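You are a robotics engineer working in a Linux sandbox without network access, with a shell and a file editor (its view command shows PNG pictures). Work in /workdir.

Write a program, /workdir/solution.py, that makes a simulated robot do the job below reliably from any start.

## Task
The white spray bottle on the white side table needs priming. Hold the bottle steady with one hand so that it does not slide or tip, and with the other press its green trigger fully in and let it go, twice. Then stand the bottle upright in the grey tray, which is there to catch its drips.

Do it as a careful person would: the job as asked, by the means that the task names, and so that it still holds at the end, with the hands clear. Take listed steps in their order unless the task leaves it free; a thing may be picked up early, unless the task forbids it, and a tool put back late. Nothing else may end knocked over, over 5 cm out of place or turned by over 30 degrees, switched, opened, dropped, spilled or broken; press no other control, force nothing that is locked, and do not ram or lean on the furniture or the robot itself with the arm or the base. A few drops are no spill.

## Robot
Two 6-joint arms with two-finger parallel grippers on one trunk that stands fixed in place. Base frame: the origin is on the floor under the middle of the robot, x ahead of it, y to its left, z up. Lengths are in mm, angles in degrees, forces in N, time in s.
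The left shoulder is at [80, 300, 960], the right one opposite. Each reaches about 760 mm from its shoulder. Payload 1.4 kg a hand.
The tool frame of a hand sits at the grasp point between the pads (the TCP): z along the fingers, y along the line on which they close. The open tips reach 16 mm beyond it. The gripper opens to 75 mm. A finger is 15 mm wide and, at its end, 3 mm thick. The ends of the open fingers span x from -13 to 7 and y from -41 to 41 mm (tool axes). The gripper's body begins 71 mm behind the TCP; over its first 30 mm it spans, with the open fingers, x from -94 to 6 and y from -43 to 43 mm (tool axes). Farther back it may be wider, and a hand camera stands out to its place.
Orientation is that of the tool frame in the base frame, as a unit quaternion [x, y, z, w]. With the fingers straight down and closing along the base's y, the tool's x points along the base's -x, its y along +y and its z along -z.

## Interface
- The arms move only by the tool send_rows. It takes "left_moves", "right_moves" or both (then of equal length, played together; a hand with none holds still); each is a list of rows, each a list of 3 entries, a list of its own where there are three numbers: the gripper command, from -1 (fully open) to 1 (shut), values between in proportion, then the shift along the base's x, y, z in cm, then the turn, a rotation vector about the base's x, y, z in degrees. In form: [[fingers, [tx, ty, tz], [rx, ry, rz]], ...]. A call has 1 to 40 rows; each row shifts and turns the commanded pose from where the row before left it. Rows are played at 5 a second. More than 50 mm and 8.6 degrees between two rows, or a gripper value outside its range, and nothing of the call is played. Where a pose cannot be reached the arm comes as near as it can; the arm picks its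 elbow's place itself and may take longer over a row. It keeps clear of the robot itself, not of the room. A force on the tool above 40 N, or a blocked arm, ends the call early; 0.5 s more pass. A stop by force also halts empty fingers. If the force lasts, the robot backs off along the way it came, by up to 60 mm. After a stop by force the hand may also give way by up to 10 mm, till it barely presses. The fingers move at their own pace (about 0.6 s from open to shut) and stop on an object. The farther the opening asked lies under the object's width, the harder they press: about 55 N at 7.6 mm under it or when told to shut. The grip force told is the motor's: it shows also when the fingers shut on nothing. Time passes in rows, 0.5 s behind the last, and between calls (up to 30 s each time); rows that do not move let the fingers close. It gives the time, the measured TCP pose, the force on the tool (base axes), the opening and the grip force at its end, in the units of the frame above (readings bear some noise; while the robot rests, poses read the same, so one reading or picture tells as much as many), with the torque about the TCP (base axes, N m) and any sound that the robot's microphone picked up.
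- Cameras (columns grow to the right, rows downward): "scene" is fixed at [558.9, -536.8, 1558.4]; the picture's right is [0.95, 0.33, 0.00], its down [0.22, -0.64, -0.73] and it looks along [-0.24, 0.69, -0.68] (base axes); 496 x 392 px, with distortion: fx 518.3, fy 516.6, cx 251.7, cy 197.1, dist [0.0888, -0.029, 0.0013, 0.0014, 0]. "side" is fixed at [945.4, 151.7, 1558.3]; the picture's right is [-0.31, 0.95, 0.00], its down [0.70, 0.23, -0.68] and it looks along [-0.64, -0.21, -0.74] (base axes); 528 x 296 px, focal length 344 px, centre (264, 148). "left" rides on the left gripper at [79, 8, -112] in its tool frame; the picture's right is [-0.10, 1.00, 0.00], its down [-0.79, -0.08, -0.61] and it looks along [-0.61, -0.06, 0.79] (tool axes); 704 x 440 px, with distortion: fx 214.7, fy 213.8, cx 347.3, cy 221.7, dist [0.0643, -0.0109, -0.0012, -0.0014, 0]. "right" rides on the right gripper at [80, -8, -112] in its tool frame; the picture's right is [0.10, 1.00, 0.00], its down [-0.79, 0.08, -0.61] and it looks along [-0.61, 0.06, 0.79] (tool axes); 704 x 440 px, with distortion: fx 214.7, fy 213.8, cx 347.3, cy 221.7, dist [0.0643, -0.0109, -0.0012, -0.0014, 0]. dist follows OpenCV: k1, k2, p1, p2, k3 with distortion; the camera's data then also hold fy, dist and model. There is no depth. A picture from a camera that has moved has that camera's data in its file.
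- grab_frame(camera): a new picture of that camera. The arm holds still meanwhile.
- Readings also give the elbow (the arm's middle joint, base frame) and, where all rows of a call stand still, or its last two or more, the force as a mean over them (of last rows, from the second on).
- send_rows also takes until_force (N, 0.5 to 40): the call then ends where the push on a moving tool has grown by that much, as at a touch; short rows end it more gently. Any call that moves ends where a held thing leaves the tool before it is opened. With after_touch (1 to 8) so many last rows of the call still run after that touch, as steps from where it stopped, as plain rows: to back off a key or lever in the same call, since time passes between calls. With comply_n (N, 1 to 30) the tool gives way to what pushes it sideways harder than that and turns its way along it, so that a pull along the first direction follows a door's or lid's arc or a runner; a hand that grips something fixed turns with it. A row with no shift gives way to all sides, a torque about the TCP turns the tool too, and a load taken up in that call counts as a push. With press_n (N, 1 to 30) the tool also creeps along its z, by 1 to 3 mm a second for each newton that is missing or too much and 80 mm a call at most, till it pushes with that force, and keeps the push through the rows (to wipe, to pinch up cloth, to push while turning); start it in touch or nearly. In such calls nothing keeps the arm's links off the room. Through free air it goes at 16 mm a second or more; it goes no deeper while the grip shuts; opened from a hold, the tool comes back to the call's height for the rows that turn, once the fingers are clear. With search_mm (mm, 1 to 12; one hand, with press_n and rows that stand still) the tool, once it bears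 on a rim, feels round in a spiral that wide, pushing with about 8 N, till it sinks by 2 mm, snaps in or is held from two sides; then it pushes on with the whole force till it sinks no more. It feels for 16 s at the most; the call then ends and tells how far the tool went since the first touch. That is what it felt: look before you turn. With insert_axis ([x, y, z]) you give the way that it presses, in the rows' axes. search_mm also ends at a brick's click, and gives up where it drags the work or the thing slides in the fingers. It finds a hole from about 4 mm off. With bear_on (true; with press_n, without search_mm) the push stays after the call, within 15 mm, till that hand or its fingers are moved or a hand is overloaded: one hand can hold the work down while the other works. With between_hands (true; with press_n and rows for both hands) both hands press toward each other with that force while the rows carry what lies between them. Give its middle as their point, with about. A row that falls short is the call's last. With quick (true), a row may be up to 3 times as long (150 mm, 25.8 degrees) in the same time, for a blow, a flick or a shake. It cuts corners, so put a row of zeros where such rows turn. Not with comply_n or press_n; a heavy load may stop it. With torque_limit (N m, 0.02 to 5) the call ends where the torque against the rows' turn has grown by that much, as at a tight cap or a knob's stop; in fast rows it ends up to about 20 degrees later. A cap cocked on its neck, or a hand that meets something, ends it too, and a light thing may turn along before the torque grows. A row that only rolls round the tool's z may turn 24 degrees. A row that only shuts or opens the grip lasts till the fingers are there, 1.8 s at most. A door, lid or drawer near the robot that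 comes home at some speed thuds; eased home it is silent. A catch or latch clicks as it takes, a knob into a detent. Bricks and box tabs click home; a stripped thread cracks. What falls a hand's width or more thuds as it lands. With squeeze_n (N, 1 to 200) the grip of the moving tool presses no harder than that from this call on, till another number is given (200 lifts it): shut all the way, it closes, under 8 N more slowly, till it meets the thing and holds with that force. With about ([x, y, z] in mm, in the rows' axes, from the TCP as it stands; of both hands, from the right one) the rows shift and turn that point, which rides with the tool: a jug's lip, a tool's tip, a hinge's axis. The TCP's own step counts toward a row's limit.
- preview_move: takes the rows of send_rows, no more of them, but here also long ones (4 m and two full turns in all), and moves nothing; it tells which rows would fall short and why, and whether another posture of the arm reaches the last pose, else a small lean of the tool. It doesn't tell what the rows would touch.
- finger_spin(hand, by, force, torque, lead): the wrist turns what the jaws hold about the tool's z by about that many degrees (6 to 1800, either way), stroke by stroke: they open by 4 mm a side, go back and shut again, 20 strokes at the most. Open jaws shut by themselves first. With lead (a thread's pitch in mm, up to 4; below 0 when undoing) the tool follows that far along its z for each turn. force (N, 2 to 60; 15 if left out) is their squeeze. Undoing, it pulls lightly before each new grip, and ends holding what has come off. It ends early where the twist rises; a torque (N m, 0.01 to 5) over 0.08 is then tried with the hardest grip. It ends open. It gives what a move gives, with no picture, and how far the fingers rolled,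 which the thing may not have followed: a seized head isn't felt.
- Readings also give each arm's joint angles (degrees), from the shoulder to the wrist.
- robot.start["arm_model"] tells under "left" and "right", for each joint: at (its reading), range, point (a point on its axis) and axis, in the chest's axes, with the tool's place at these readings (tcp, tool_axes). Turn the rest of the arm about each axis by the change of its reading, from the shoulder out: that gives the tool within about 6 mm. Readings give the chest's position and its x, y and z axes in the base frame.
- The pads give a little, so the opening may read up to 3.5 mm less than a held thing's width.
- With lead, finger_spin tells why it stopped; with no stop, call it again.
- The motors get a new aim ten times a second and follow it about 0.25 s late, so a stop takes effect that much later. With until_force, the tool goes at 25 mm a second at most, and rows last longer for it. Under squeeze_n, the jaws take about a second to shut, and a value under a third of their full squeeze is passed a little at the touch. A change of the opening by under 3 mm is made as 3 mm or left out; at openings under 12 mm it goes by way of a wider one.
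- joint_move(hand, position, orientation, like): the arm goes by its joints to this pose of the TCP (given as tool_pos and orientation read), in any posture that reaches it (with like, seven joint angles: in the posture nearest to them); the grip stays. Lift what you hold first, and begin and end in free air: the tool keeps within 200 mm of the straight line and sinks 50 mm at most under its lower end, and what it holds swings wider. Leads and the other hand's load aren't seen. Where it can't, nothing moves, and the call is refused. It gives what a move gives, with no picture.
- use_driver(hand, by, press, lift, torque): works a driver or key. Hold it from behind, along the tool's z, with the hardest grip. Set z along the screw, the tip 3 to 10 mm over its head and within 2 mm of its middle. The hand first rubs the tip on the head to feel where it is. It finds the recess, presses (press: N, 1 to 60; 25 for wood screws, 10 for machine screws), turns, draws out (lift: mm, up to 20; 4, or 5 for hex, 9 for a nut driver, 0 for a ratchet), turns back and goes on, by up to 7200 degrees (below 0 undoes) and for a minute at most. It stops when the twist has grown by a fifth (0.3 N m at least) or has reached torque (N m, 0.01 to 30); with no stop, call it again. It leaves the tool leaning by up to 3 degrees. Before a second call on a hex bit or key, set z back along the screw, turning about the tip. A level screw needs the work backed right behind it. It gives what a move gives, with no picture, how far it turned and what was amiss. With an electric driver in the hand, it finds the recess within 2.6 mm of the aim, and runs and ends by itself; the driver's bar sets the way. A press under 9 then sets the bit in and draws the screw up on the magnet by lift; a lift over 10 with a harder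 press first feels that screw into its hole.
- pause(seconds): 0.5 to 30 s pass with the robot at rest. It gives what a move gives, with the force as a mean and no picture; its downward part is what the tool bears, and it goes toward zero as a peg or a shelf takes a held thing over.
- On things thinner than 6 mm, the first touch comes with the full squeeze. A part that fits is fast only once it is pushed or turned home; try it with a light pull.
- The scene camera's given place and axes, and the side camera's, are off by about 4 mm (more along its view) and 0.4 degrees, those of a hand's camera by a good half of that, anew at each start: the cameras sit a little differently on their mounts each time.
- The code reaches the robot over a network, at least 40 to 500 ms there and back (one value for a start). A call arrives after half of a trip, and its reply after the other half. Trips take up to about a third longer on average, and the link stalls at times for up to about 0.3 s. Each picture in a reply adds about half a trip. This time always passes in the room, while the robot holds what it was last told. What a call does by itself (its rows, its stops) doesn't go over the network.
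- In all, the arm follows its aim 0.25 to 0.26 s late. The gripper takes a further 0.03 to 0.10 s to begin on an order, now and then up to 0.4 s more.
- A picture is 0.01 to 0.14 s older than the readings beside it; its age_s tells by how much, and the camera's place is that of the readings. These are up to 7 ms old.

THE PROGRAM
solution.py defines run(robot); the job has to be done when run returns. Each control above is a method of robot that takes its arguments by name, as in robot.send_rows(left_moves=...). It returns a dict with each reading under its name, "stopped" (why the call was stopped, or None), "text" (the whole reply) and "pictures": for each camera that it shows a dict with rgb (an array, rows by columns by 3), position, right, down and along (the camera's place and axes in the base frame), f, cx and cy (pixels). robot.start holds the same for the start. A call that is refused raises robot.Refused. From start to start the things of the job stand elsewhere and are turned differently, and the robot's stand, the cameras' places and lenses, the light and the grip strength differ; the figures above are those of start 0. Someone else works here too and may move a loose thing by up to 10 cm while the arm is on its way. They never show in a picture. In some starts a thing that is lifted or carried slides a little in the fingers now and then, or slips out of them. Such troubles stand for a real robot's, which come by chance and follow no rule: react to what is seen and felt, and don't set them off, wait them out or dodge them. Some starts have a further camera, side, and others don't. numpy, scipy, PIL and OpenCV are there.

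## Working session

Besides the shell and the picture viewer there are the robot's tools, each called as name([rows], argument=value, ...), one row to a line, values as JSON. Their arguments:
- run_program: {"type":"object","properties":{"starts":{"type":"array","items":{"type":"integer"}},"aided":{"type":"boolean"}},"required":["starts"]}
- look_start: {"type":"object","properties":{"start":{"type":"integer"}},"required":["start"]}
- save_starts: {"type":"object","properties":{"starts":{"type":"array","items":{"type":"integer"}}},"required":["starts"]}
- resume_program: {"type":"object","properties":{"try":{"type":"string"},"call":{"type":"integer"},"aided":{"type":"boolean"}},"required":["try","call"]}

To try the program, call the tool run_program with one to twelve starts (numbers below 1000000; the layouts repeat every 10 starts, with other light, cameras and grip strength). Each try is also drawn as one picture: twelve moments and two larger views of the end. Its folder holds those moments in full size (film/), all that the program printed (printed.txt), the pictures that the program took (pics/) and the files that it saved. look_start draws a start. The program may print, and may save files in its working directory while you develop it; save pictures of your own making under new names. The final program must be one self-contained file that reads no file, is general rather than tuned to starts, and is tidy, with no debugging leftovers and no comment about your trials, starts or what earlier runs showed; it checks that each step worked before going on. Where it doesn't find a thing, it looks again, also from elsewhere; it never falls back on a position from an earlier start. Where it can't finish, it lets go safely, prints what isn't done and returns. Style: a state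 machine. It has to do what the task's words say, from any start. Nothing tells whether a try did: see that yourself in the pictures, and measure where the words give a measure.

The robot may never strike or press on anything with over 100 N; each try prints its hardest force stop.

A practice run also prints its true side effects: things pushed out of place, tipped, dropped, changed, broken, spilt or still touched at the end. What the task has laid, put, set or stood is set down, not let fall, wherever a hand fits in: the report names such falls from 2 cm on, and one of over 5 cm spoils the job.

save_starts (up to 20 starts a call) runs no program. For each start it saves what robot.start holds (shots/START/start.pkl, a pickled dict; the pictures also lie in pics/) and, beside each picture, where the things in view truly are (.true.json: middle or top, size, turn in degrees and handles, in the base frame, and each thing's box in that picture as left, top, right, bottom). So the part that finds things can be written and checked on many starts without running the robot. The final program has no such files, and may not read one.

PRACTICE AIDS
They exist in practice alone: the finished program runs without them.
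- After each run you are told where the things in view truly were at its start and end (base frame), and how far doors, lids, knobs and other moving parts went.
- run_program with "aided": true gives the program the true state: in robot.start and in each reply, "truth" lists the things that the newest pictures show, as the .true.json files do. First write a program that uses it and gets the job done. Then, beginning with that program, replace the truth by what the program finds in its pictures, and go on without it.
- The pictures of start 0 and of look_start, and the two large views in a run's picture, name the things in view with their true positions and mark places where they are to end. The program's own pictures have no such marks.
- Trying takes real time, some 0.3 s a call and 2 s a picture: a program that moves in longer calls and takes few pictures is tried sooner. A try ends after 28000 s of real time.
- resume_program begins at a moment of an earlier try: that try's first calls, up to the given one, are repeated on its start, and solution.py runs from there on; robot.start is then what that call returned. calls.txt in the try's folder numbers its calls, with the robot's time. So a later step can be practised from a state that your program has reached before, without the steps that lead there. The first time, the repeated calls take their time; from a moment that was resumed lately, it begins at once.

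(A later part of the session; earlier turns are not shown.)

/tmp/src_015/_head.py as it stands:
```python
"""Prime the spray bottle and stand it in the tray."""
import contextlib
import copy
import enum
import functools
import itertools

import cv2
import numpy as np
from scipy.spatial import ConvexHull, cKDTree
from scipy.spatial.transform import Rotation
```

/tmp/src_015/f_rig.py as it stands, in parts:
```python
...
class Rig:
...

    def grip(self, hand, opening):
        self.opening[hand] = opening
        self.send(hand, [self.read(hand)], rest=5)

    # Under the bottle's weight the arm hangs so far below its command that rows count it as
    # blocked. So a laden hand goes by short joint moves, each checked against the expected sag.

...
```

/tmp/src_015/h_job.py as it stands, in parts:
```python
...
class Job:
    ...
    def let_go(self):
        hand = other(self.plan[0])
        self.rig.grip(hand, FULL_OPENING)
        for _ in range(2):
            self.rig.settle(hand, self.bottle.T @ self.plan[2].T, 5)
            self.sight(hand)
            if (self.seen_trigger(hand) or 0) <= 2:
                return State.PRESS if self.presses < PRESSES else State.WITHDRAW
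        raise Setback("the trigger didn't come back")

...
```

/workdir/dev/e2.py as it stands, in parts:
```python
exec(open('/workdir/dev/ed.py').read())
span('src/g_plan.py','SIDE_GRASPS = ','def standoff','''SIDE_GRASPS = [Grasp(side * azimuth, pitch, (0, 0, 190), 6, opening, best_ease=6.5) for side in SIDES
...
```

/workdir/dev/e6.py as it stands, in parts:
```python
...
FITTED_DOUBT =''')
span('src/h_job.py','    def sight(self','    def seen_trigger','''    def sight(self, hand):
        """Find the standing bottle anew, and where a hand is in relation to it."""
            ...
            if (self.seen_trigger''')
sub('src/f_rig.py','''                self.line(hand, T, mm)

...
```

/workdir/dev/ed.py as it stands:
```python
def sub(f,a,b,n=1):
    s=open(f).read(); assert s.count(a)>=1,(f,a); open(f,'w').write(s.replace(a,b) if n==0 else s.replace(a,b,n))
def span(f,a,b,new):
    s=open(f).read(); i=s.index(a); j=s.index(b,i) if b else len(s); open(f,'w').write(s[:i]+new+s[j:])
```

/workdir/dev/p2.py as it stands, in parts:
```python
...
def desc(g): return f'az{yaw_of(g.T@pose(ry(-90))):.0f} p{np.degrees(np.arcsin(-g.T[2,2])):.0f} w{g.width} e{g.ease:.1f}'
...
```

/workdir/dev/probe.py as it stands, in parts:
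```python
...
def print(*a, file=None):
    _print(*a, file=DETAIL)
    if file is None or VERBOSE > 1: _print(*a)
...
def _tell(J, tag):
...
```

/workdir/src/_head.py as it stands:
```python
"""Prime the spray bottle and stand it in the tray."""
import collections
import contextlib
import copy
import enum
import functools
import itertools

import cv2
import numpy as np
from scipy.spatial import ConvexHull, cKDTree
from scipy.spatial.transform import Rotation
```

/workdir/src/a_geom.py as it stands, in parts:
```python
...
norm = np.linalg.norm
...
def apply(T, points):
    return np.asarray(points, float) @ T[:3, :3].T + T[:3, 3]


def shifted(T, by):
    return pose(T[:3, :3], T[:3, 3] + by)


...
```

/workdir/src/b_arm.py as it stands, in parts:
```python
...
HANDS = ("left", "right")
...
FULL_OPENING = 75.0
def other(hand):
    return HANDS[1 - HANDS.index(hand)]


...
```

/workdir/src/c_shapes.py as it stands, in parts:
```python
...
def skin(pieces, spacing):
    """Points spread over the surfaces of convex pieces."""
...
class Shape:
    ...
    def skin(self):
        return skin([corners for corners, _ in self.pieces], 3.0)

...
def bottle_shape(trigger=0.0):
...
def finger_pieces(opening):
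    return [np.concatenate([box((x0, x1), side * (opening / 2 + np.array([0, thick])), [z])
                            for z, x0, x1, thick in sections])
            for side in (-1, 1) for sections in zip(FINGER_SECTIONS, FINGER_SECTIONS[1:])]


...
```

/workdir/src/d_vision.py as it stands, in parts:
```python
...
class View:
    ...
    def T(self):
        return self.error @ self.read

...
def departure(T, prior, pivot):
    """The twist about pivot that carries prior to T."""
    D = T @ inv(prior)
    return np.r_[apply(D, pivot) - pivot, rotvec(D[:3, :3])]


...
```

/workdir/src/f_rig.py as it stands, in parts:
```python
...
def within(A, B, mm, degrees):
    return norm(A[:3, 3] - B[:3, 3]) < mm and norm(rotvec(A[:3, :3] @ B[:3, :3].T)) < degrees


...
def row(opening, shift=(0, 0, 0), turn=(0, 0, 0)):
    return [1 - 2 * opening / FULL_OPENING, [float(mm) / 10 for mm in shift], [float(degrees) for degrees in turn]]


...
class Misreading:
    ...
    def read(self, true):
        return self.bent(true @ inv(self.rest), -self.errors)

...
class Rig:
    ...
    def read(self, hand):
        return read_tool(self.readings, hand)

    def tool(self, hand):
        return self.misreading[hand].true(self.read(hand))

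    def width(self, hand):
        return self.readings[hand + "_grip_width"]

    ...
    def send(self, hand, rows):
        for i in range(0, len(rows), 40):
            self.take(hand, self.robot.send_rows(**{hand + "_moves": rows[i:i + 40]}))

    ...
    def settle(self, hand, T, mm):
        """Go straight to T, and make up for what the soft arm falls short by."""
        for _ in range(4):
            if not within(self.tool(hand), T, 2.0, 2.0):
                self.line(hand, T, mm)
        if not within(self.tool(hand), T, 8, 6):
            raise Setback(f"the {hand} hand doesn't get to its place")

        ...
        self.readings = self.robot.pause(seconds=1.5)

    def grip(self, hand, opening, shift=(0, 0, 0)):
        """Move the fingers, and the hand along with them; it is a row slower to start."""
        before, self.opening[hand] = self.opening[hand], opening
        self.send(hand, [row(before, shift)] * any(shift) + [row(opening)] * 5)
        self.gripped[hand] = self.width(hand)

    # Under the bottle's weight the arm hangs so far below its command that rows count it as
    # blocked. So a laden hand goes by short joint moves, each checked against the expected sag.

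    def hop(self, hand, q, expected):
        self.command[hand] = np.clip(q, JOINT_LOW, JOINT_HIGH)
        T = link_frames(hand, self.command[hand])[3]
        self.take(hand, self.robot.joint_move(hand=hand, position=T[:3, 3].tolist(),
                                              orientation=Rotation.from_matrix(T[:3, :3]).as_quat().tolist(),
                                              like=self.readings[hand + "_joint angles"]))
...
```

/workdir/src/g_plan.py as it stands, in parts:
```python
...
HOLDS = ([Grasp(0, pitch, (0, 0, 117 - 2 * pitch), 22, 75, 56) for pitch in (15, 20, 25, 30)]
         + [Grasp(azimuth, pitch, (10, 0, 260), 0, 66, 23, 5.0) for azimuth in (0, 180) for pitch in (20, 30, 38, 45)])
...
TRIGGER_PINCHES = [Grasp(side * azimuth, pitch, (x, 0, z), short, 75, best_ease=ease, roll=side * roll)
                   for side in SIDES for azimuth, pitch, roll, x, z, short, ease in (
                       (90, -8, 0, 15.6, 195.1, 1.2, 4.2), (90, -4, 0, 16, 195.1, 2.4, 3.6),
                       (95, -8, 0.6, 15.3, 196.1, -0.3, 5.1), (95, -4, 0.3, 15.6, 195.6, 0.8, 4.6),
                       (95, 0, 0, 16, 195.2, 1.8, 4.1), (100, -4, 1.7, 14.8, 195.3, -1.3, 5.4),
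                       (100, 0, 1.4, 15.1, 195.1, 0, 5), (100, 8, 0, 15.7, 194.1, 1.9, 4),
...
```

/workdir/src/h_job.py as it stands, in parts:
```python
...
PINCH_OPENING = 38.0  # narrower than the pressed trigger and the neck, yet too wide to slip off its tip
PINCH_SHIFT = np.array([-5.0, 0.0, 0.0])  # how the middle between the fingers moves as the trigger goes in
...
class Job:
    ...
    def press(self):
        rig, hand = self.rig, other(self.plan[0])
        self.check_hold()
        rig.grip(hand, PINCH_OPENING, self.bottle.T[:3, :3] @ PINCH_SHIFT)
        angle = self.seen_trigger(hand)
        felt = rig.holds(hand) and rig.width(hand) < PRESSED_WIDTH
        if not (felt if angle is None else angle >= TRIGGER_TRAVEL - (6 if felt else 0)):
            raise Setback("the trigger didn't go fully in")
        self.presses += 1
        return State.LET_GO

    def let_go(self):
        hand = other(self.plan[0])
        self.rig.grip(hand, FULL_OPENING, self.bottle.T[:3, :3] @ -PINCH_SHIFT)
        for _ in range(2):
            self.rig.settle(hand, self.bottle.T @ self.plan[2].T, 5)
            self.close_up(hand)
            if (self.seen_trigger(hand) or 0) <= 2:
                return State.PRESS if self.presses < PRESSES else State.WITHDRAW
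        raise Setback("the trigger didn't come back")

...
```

```bash
cd /workdir; cat > dev/q10.py <<'E'
exec(open('/workdir/dev/p2.py').read().split("if __name__")[0])
S=bottle_shape();head=cKDTree(S.skin[(S.skin[:,2]>227)&~((S.skin[:,0]>30)&(S.skin[:,2]<248))]);trig=cKDTree(S.skin[(S.skin[:,0]>30)&(S.skin[:,2]>200)&(S.skin[:,2]<248)]);body=cKDTree(S.skin[S.skin[:,2]<200])
F=skin(np.reshape(finger_pieces(75),(2,-1,3)),1.5)
for g in TRIGGER_PINCHES[:13]:
    out=desc(g)
    for s in [(0,0,0),(-5,0,0),(-5,0,3),(-8,0,0),(-8,0,3)]:
        P=apply(g.T,F)+s;out+=f' | h{head.query(P)[0].min():.1f} t{trig.query(P)[0].min():.1f} b{body.query(P)[0].min():.1f}'
    P=apply(g.T,skin(np.reshape(finger_pieces(47),(2,-1,3)),1.0))+(-6,0,0)
    fr=P[(P[:,0]>15)&(abs(P[:,1])<6)];re=P[(P[:,0]<0)&(abs(P[:,1])<3)]
    print(out,f' top front {fr[:,2].max():.0f} rear {re[:,2].max():.0f}')
E
python dev/q10.py
```

```text
az90 p-8 w30 e4.1 | h3.9 t7.0 b7.9 | h2.7 t2.0 b12.8 | h0.5 t1.6 b13.2 | h2.7 t0.1 b15.7 | h0.5 t0.2 b16.2  top front 219 rear 216
az90 p-4 w30 e3.1 | h2.8 t7.2 b7.5 | h1.5 t2.4 b12.4 | h0.5 t2.0 b12.8 | h1.5 t0.2 b15.4 | h0.7 t0.1 b15.8  top front 220 rear 217
az95 p-8 w30 e5.1 | h5.0 t7.1 b8.5 | h3.2 t2.3 b13.4 | h1.1 t1.9 b13.6 | h3.1 t0.2 b16.3 | h1.0 t0.2 b16.6  top front 224 rear 217
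az95 p-4 w30 e4.5 | h4.4 t7.2 b8.0 | h2.6 t2.2 b13.0 | h0.9 t1.9 b13.3 | h2.4 t0.2 b16.0 | h0.6 t0.2 b16.3  top front 225 rear 217
az95 p-0 w30 e3.6 | h3.5 t7.3 b7.5 | h1.8 t2.4 b12.5 | h0.6 t2.2 b12.9 | h1.6 t0.2 b15.4 | h0.6 t0.2 b15.8  top front 227 rear 217
az100 p-4 w30 e5.4 | h5.4 t6.7 b9.2 | h3.5 t1.9 b14.1 | h1.8 t1.4 b14.2 | h3.0 t0.2 b17.0 | h1.0 t0.1 b17.2  top front 229 rear 217
az100 p-0 w30 e4.7 | h4.7 t6.8 b8.8 | h2.8 t2.0 b13.7 | h1.4 t1.5 b13.9 | h2.4 t0.2 b16.7 | h0.5 t0.2 b16.9  top front 232 rear 217
az100 p8 w30 e3.4 | h3.2 t6.6 b7.7 | h1.6 t1.6 b12.6 | h0.6 t1.3 b13.0 | h1.4 t0.1 b15.6 | h0.4 t0.4 b16.0  top front 239 rear 216
az105 p-0 w30 e5.6 | h6.0 t6.1 b9.4 | h4.2 t1.4 b14.2 | h2.6 t1.2 b14.4 | h3.5 t0.2 b17.1 | h1.6 t0.3 b17.3  top front 239 rear 217
az105 p8 w30 e4.1 | h4.3 t6.2 b10.9 | h2.7 t1.5 b15.8 | h1.5 t1.1 b16.0 | h2.2 t0.5 b18.6 | h0.6 t0.1 b18.9  top front 241 rear 216
az110 p-8 w30 e6.3 | h6.8 t6.6 b11.1 | h4.8 t1.9 b15.8 | h2.7 t1.8 b16.0 | h3.6 t0.1 b18.5 | h1.4 t0.1 b18.8  top front 239 rear 220
az110 p-0 w30 e6.2 | h7.0 t6.5 b12.0 | h5.1 t1.9 b16.6 | h3.6 t1.6 b17.0 | h4.4 t0.3 b19.4 | h2.5 t0.2 b19.8  top front 241 rear 216
az110 p8 w30 e4.7 | h4.9 t6.4 b13.1 | h2.6 t1.8 b17.7 | h1.0 t1.4 b18.2 | h1.7 t0.2 b18.3 | h0.4 t0.4 b19.8  top front 248 rear 214
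```

```bash
cd /workdir; python - <<'E'
exec(open('dev/ed.py').read())
span('src/f_rig.py','    def grip(self','    # Under the bottle','''    def grip(self, hand, opening):
        self.opening[hand] = opening
        self.send(hand, [row(opening)] * 5)
        self.gripped[hand] = self.width(hand)

''')
sub('src/f_rig.py','''        for _ in range(4):
            if not within(self.tool(hand), T, 2.0, 2.0):''','''        for _ in range(6):
            if not within(self.tool(hand), T, 2.0, 2.0):''')
sub('src/h_job.py','''        rig.grip(hand, PINCH_OPENING, self.bottle.T[:3, :3] @ PINCH_SHIFT)
''','''        rig.settle(hand, self.bottle.T @ shifted(self.plan[2].T, PINCH_SHIFT), 5)
        rig.grip(hand, PINCH_OPENING)
''')
sub('src/h_job.py','self.rig.grip(hand, FULL_OPENING, self.bottle.T[:3, :3] @ -PINCH_SHIFT)','self.rig.grip(hand, FULL_OPENING)')
E
cat > dev/x22.py <<'E'
def experiment(J,rig):
    P=min(((norm(departure(J.bottle.T@g.T,rig.tool(h),rig.tool(h)[:3,3])),h,g) for h in HANDS for g in TRIGGER_PINCHES),key=lambda x:x[0]);h=P[1];H=other(h)
    hold=min(HOLDS,key=lambda g:norm(departure(J.bottle.T@g.T,rig.tool(H),rig.tool(H)[:3,3])))
    J.plan=(H,hold,P[2]);J.grasps={H:hold,h:P[2]};J.presses=0;rig.opening[H]=0
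    _s=rig.settle
    def s(*a):
        n=rig.robot.n;_s(*a);_tell(J,f'   settle x{rig.robot.n-n}')
    rig.settle=s
    for k in range(5):
        J.press();J.let_go()
E
python dev/resume.py 026_start42 40 dev/x22.py
```

```text
(no output)
```

resume_program(try="026_start42", call=40, aided=true)

```text
start 42: the program ran to its end; ended at 149 s after 62 calls; force stops 0; side effects: spray is still touched; picture: runs/028_start42/film.png
truly, at the start (base frame, mm): spray bottle middle [541.0, -108.0, 955.0], turned -169.0 degrees; spray bottle trigger middle [577.0, -100.0, 1045.0], turned to -0.0 degrees (shut 0.0, open 20.0); housing tray top [692.0, 35.0, 823.0], turned 34.0 degrees; rubber stamp middle [718.0, 204.0, 859.0], turned -90.0 degrees; housing tray middle [692.0, 35.0, 834.0], turned 34.0 degrees; workpiece pallet middle [632.0, 640.0, 823.0], turned -90.0 degrees
truly, at the end (base frame, mm): spray bottle middle [543.0, -104.0, 955.0], turned -168.0 degrees; spray bottle trigger middle [578.0, -96.0, 1046.0], turned to -0.0 degrees (shut 0.0, open 20.0); housing tray top [692.0, 35.0, 823.0], turned 34.0 degrees; housing tray middle [692.0, 35.0, 834.0], turned 34.0 degrees; rubber stamp middle [718.0, 204.0, 859.0], turned -90.0 degrees
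truly, parts that move: spray bottle trigger turns from 0 (shut) to 20 (open) degrees: -0 at the start, -0 to 20 on the way, -0 at the end
-0.1] w23.9 f51.3 | l [-1.1  0.   0.6] [ 0.2 -0.1  0.3] w74.6 f0.1
#36 118s   close l dq [-0.3 -0.1 -0.3  3.6 -2.1  0.9] B [ 539.1 -105.2  820. ] 12 t0.0 | true [ 539.8 -104.5  820. ] 12 t0 | r [-1.7  0.6  2.4] [ 0.5 -0.3 -0.1] w23.9 f51.3 | l [ 0.3  1.4 -1. ] [ 0.6 -0.2  0.2] w74.6 f0.1
   angle 0.0
#37 118s let_go B [ 539.1 -105.2  820. ] 12 t0.0 | true [ 539.8 -104.5  820. ] 12 t0 | r [-1.7  0.6  2.4] [ 0.5 -0.3 -0.1] w23.9 f51.3 | l [ 0.3  1.4 -1. ] [ 0.6 -0.2  0.2] w74.6 f0.1
#40 123s    settle x3 B [ 539.1 -105.2  820. ] 12 t0.0 | true [ 539.8 -105.5  820. ] 12 t0 | r [-1.7  0.6  2.4] [ 0.5 -0.3 -0.1] w23.9 f50.6 | l [ 0.8 -5.7  0.5] [-0.   0.  -0.1] w74.6 f0.1
   angle 20.0
#42 126s press B [ 539.1 -105.2  820. ] 12 t0.0 | true [ 540.8 -105.5  820. ] 12 t0 trig 20.0 | r [-1.8  0.5  2.7] [ 0.5 -0.3 -0.1] w23.9 f51.5 | l [ 2.7 -9.1  1. ] [ 0.3  0.4 -3.2] w41.3 f30.6
#47 133s    settle x4 B [ 539.1 -105.2  820. ] 12 t0.0 | true [ 539.8 -104.5  820. ] 12 t0 | r [-1.9  0.8  2.7] [ 0.4 -0.3 -0.2] w23.9 f51.3 | l [-0.6  0.2  1.1] [ 0.3 -0.1  0. ] w75.0 f0.0
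#48 133s   close l dq [-0.5 -0.2 -0.4  3.6 -2.   0.7] B [ 539.1 -105.2  820. ] 12 t0.0 | true [ 539.8 -104.5  820. ] 12 t0 | r [-1.9  0.8  2.7] [ 0.4 -0.3 -0.2] w23.9 f51.3 | l [-1.7 -1.6  3.4] [ 0.7 -0.2 -0. ] w75.0 f0.0
   angle 0.0
#49 133s let_go B [ 539.1 -105.2  820. ] 12 t0.0 | true [ 539.8 -104.5  820. ] 12 t0 | r [-1.9  0.8  2.7] [ 0.4 -0.3 -0.2] w23.9 f51.3 | l [-1.7 -1.6  3.4] [ 0.7 -0.2 -0. ] w75.0 f0.0
#53 139s    settle x4 B [ 539.1 -105.2  820. ] 12 t0.0 | true [ 539.8 -104.5  820. ] 12 t0 | r [-1.9  0.8  2.7] [ 0.4 -0.3 -0.2] w23.9 f51.3 | l [ 0.1 -4.8 -0.1] [-0.3 -0.1  0.3] w75.0 f0.0
   angle 20.0
#55 141s press B [ 539.1 -105.2  820. ] 12 t0.0 | true [ 540.8 -104.5  820. ] 12 t0 trig 20.0 | r [-2.   0.5  2.9] [ 0.4 -0.3  0.1] w23.9 f50.9 | l [ 0.2 -9.8  0.6] [ 0.7  0.4 -3.1] w41.3 f30.5
#60 148s    settle x4 B [ 539.1 -105.2  820. ] 12 t0.0 | true [ 540.8 -104.5  820. ] 12 t0 | r [-2.   0.9  2.8] [ 0.4 -0.3 -0.2] w23.9 f50.9 | l [-1.5 -0.1  0.9] [ 0.3 -0.1  0.2] w75.0 f0.1
#61 148s   close l dq [-0.6 -0.2 -0.4  3.6 -2.1  0.7] B [ 539.1 -105.2  820. ] 12 t0.0 | true [ 540.8 -104.5  820. ] 12 t0 | r [-2.   0.9  2.8] [ 0.4 -0.3 -0.2] w23.9 f50.9 | l [-1.3 -1.5  2.1] [ 0.3 -0.1  0.2] w75.0 f0.1
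   angle 0.0
#62 148s let_go B [ 539.1 -105.2  820. ] 12 t0.0 | true [ 540.8 -104.5  820. ] 12 t0 | r [-2.   0.9  2.8] [ 0.4 -0.3 -0.2] w23.9 f50.9 | l [-1.3 -1.5  2.1] [ 0.3 -0.1  0.2] w75.0 f0.1
```

```bash
cd /workdir; ls; ls src dev; wc -l src/*; cat dev/mk.sh
```

```text
dev
k0.py
m2.py
mont.py
pics
runs
shots
solution.py
src
start0
summ.py
dev:
base.py
c1.py
cam.py
e1.py
e2.py
e3.py
e4.py
e5.py
e6.py
e7.py
e8.py
e9.py
ed.py
exp_common.py
f1.py
f2.py
f3.py
f4.py
fingerfit.py
fingerfit2.py
g1.py
g2.py
g3.py
g4.py
h1.py
h2.py
h3.py
kin.py
mk.sh
mkx.sh
mv.py
o1.py
o2.py
p1.py
p2.py
p3.py
probe.py
q1.py
q10.py
q2.py
q3.py
q4.py
q5.py
q6.py
q7.py
q8.py
q9.py
r1.py
resume.py
s1.py
s1.sh
s2.py
s3.py
s4.py
s5.py
s5.sh
shape.json
shapefit.py
t1.py
t10.py
t11.py
t12.py
t13.py
t14.py
t2.py
t3.py
t4.py
t5.py
t6.py
t7.py
t8.py
t9.py
v1.py
v2.py
v3.py
v4.py
v5.py
x1.py
x2.py
x20.py
x21.py
x22.py

src:
_head.py
a_geom.py
b_arm.py
c_shapes.py
d_vision.py
e_find.py
f_rig.py
g_plan.py
h_job.py
   13 src/_head.py
   74 src/a_geom.py
   72 src/b_arm.py
  139 src/c_shapes.py
  250 src/d_vision.py
  213 src/e_find.py
  206 src/f_rig.py
  212 src/g_plan.py
  419 src/h_job.py
 1598 total
#!/bin/bash
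# usage: dev/mk.sh [verbose level] ; without argument: the final program
cd /workdir; python - "$@" <<'PY'
import glob,sys
parts=[open(f).read().strip('\n') for f in ['src/_head.py']+sorted(glob.glob('src/[a-z]_*.py'))]
s=parts[0]+'\n\n'+'\n\n\n'.join(parts[1:])+'\n'
if len(sys.argv)>1: s+=f'\nVERBOSE={sys.argv[1]}\nNO_SIDE={len(sys.argv)>2}\n'+open('dev/probe.py').read()
open('solution.py','w').write(s)
PY
python -c "import solution" && wc -l solution.py
```

```bash
cd /workdir; cat src/_head.py src/a_geom.py src/b_arm.py src/c_shapes.py
```

```text
"""Prime the spray bottle and stand it in the tray."""
import collections
import contextlib
import copy
import enum
import functools
import itertools

import cv2
import numpy as np
from scipy.spatial import ConvexHull, cKDTree
from scipy.spatial.transform import Rotation

# ---------------------------------------------------------------- geometry

UP = np.array([0.0, 0.0, 1.0])
norm = np.linalg.norm


def rot(vector):
    """Rotation matrix of a rotation vector in degrees."""
    return cv2.Rodrigues(np.radians(np.asarray(vector, float)))[0]


def rotvec(R):
    return np.degrees(Rotation.from_matrix(R).as_rotvec())


def rx(angle):
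    return rot([angle, 0, 0])


def ry(angle):
    return rot([0, angle, 0])


def rz(angle):
    return rot([0, 0, angle])


def pose(R=None, p=(0, 0, 0)):
    T = np.eye(4)
    if R is not None:
        T[:3, :3] = R
    T[:3, 3] = p
    return T


def inv(T):
    return pose(T[:3, :3].T, -T[:3, :3].T @ T[:3, 3])


def apply(T, points):
    return np.asarray(points, float) @ T[:3, :3].T + T[:3, 3]


def shifted(T, by):
    return pose(T[:3, :3], T[:3, 3] + by)


def twist(x, pivot):
    """The rigid motion that shifts by x[:3] and turns by x[3:] about pivot."""
    R = rot(x[3:])
    return pose(R, pivot + x[:3] - R @ pivot)


def wrap(angle, period=360.0):
    return (angle + period / 2) % period - period / 2


def yaw_of(T):
    return np.degrees(np.arctan2(T[1, 0], T[0, 0]))


def tilt_of(T):
    return np.degrees(np.arccos(np.clip(T[2, 2], -1, 1)))


def aim(azimuth, pitch, roll=0.0):
    """Tool orientation: fingers toward azimuth, pitch below level, camera underneath."""
    return rz(azimuth) @ ry(90 + pitch) @ rz(roll)


def box(xs, ys, zs):
    return np.array(list(itertools.product(xs, ys, zs)), float)


# ---------------------------------------------------------------- the arms

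HANDS = ("left", "right")
ARM_BASE = {"left": np.array([60.0, 300.0, 960.0]), "right": np.array([60.0, -300.0, 960.0])}
SHOULDER, UPPER_ARM, FOREARM = (20, 0, 0), (0, 0, 264), (-60, 0, 245)
WRIST, WRIST_TO_TCP = (0, 0, 74), (44, 0, 166.3)
JOINT_LOW = np.array([-148.0, -88.0, 24.0, -88.0, -88.0, -118.0])
JOINT_HIGH = np.array([148.0, 118.0, 175.0, 88.0, 88.0, 118.0])
STRETCH_MARGIN = np.array([0.0, 0.0, 16.0, 0.0, 0.0, 0.0])  # a nearly straight elbow has little reach in reserve
FULL_OPENING = 75.0


def other(hand):
    return HANDS[1 - HANDS.index(hand)]


def link_frames(hand, q):
    """Frames of the upper arm, forearm, wrist link and tool at joint angles q."""
    upper = pose(rz(q[0]), ARM_BASE[hand]) @ pose(ry(q[1]), SHOULDER)
    fore = upper @ pose(ry(q[2]), UPPER_ARM)
    wrist = fore @ pose(ry(q[3]), FOREARM)
    return upper, fore, wrist, wrist @ pose(rx(q[4]) @ rz(q[5]), WRIST) @ pose(p=WRIST_TO_TCP)


def joints_for(hand, T):
    """Elbow-up joint angles for a tool pose, or None where it is out of reach."""
    w = apply(T, -np.array(WRIST_TO_TCP)) - ARM_BASE[hand]
    swing = np.degrees(np.arctan2(w[1], w[0]))
    M = rz(-swing) @ T[:3, :3]
    lean = (np.arctan2(M[0, 2], M[2, 2]) + 1) % (2 * np.pi) - 1
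    out = np.hypot(w[0], w[1]) - SHOULDER[0] - WRIST[2] * np.sin(lean)
    up = w[2] - WRIST[2] * np.cos(lean)
    a, b = norm(UPPER_ARM), norm(FOREARM)
    cosine = (out ** 2 + up ** 2 - a ** 2 - b ** 2) / (2 * a * b)
    if abs(cosine) >= 1:
        return None
    bend = np.arccos(cosine)
    shoulder = np.arctan2(out, up) - np.arctan2(b * np.sin(bend), a + b * np.cos(bend))
    elbow = bend - np.arctan2(FOREARM[0], FOREARM[2])
    return np.r_[swing, np.degrees([shoulder, elbow, lean - shoulder - elbow,
                                    np.arcsin(np.clip(-M[1, 2], -1, 1)),
                                    np.arctan2(M[1, 0], M[1, 1])])]


def joint_room(hand, *poses):
    """Degrees left to the nearest joint limit over these tool poses; below 0 is out of reach."""
    room = np.inf
    for T in poses:
        q = joints_for(hand, T)
        if q is None:
            return -90.0
        room = min(room, (q - JOINT_LOW - STRETCH_MARGIN).min(), (JOINT_HIGH - q).min())
    return room


def joint_line(q0, q1, mm):
    """Joint angles on the straight way between two postures, the hand about so far apart."""
    count = int(np.abs(q1 - q0) @ np.radians([450, 450, 400, 250, 200, 120]) / mm) + 1
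    return list(np.linspace(q0, q1, count + 1))


def read_tool(readings, hand):
    return pose(Rotation.from_quat(readings[hand + "_orientation"]).as_matrix(),
                readings[hand + "_tool_pos"])


def read_joints(readings, hand):
    q = np.delete(np.array(readings[hand + "_joint angles"], float), 2) - [0, 0, 0, 0, 90, 0]
    side = 1 if hand == "left" else -1
    return q * [-side, 1, 1, 1, -side, -side]


# ---------------------------------------------------------------- shapes

WHITE, GREEN, DARK = 1, 2, 3
TABLE_TOP = 820.0

# The bottle's frame: origin under its middle, x toward the nozzle, z up.
# Sections of its body: height, half length, half width, squareness.
BOTTLE_SECTIONS = [(0, 47, 24, 2.6), (6, 52.5, 28, 2.6), (100, 53, 29, 2.6), (114, 49.6, 27.1, 2.6),
                   (129, 42, 22.9, 2.5), (145, 33.5, 20.4, 2.4), (161, 24.9, 20.8, 2.2),
                   (180, 15.3, 15.3, 2), (190.5, 13.7, 13.7, 2), (210, 13.7, 13.7, 2)]
# Collar and stem: radius, bottom, top.
BOTTLE_ROUNDS = [(16.2, 210, 228.3), (10.9, 228.3, 240)]
# Flat parts: colour, half width, outline in x and z.
BOTTLE_SLABS = [
    (WHITE, 11.3, [(-16.9, 238.2), (43.7, 248.5), (43.7, 269.5), (-19.8, 269.5), (-31.4, 262.4)]),
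    (WHITE, 11.3, [(-16.9, 238.2), (-31.4, 262.4), (-39.5, 232.4), (-33.7, 227.7)]),
    (GREEN, 7.2, [(43.7, 254), (57.5, 254), (57.5, 268.7), (43.7, 268.7)])]
TRIGGER_SLABS = [(GREEN, 6.1, [(31.1, 247), (40.1, 248), (46.5, 222.7), (39.6, 222.7)]),
                 (GREEN, 6.1, [(38.5, 203), (43.7, 203), (46.5, 222.7), (39.6, 222.7)])]
TRIGGER_PIVOT, TRIGGER_TRAVEL = np.array([35.5, 0.0, 248.0]), 20.0
# Labels, both framed in green: side, half length, top.
BOTTLE_LABELS = [(1, 49, 101.4), (-1, 45.2, 88.5)]
TRAY_OUTSIDE, TRAY_INSIDE, TRAY_HEIGHT, TRAY_FLOOR = (67.5, 47.5), (63.5, 43.5), 28.0, 3.0
# Sections of a finger in the tool frame: z, x from, x to, thickness.
FINGER_SECTIONS = [(16, -3.2, 7, 1.5), (0, -19.3, 7, 3.5), (-14, -27.8, 7, 5.6), (-40, -44.7, 7, 15.9),
                   (-57, -93, 7, 22), (-70, -93, 7, 22)]


def oval(z, a, b, squareness=2.0, count=32):
    t = np.linspace(0, 2 * np.pi, count, endpoint=False)
    r = (abs(np.cos(t)) ** squareness + abs(np.sin(t)) ** squareness) ** (-1 / squareness)
    return np.stack([a * r * np.cos(t), b * r * np.sin(t), np.full(count, float(z))], 1)


BOTTLE_BASE = oval(*BOTTLE_SECTIONS[1])


def rod(radius, bottom, top, count=32):
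    return np.r_[oval(bottom, radius, radius, count=count), oval(top, radius, radius, count=count)]


def slab(half_width, outline):
    return np.array([(x, y, z) for x, z in outline for y in (-half_width, half_width)], float)


def skin(pieces, spacing):
    """Points spread over the surfaces of convex pieces."""
    points = []
    for corners in pieces:
        for a, b, c in corners[ConvexHull(corners).simplices]:
            n = int(max(norm(b - a), norm(c - b), norm(a - c)) / spacing) + 1
            u, v = np.triu_indices(n + 1)
            points.append(a + np.outer(u / n, b - a) + np.outer(1 - v / n, c - a))
    points = np.concatenate(points)
    return points[np.unique(np.round(points / (0.7 * spacing)), axis=0, return_index=True)[1]]


def label_borders(side, half, top):
    """Stretches of a label's border: start, end, surface normal, direction away from the label."""
    _, a, b, n = BOTTLE_SECTIONS[2]
    x = np.linspace(-half, half, 13)
    rim = np.stack([x, side * b * (1 - abs(x / a) ** n) ** (1 / n), np.full(13, top)], 1)
    normals = np.sign(rim) * abs(rim / [a, b, 1]) ** (n - 1) / [a, b, np.inf]
    normals /= norm(normals, axis=1)[:, None]
    return ([(rim[k], rim[k + 1], (normals[k] + normals[k + 1]) / 2, UP) for k in range(12)]
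            + [(rim[k], rim[k] * [1, 1, 0], normals[k], np.cross(normals[k], UP) * side * np.sign(x[k]))
               for k in (0, 12)])


class Shape:
    """Convex pieces with a colour each, and the labels on them."""

    def __init__(self, pieces, labels=(), seen_above=-np.inf, share=0.55):
        self.pieces = pieces          # (corners, colour)
        self.labels = labels
        self.borders = [border for label in labels for border in label_borders(*label)]
        self.seen_above = seen_above  # the outline below this z isn't used
        self.share = share            # of the outline that a picture has to confirm

    def skin(self):
        return skin([corners for corners, _ in self.pieces], 3.0)

    def tree(self):
        return cKDTree(self.skin)


def trigger_pose(angle):
    return twist(np.array([0, 0, 0, 0, angle, 0.0]), TRIGGER_PIVOT)


@functools.cache
def bottle_shape(trigger=0.0):
    rings = [oval(*section) for section in BOTTLE_SECTIONS]
    pieces = [(np.r_[low, high], WHITE) for low, high in zip(rings, rings[1:])]
    pieces += [(rod(*size), GREEN) for size in BOTTLE_ROUNDS]
    pieces += [(slab(*size), colour) for colour, *size in BOTTLE_SLABS]
    pieces += [(apply(trigger_pose(trigger), slab(*size)), colour) for colour, *size in TRIGGER_SLABS]
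    return Shape(pieces, BOTTLE_LABELS, seen_above=TRAY_HEIGHT + 4)


@functools.cache
def tray_shape():
    middles = box(*[(6 - half, half - 6) for half in TRAY_OUTSIDE], [0])
    corner = np.r_[oval(0.5, 3.7, 3.7, count=12), oval(TRAY_HEIGHT - 0.5, 4.9, 4.9, count=12)]
    return Shape([(np.concatenate([corner + middle for middle in middles]), DARK)], share=0.72)


def finger_pieces(opening):
    return [np.concatenate([box((x0, x1), side * (opening / 2 + np.array([0, thick])), [z])
                            for z, x0, x1, thick in sections])
            for side in (-1, 1) for sections in zip(FINGER_SECTIONS, FINGER_SECTIONS[1:])]


PALM_PIECES = [box((-94, 7), (-43, 43), (-88, -69)),           # slides of the fingers
               box((-94, -70), (-16, 16), (-106, -88)),
               rod(30, -196, -88, 12) + (-44, 0, 0),           # motor
               box((-15, 75), (-13, 13), (-124, -112)),        # camera stalk
               box((72, 101), (-21, 21), (-135, -106))]        # camera
LINK_PIECES = [[box((-42, 42), (-42, 42), (-35, 300))],
               [box((-98, -20), (-40, 40), (-40, 280)), box((-40, 40), (-45, 45), (-40, 40))],
               [box((-38, 38), (-40, 40), (-35, 45)), box((-105, -30), (-32, 32), (20, 106))]]
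PALM_SKIN = skin(PALM_PIECES, 12.0)
LINK_SKINS = [skin(pieces, 24.0) for pieces in LINK_PIECES]


@functools.cache
def hand_skin(opening):
    fingers = np.reshape(finger_pieces(opening), (2, -1, 3))  # each touches as its convex hull
    return np.r_[skin(fingers, 5.0), PALM_SKIN]


def arm_skin(hand, q, opening):
    *links, tool = link_frames(hand, q)
    return np.concatenate([apply(tool, hand_skin(round(opening)))]
                          + [apply(T, points) for T, points in zip(links, LINK_SKINS)])
```

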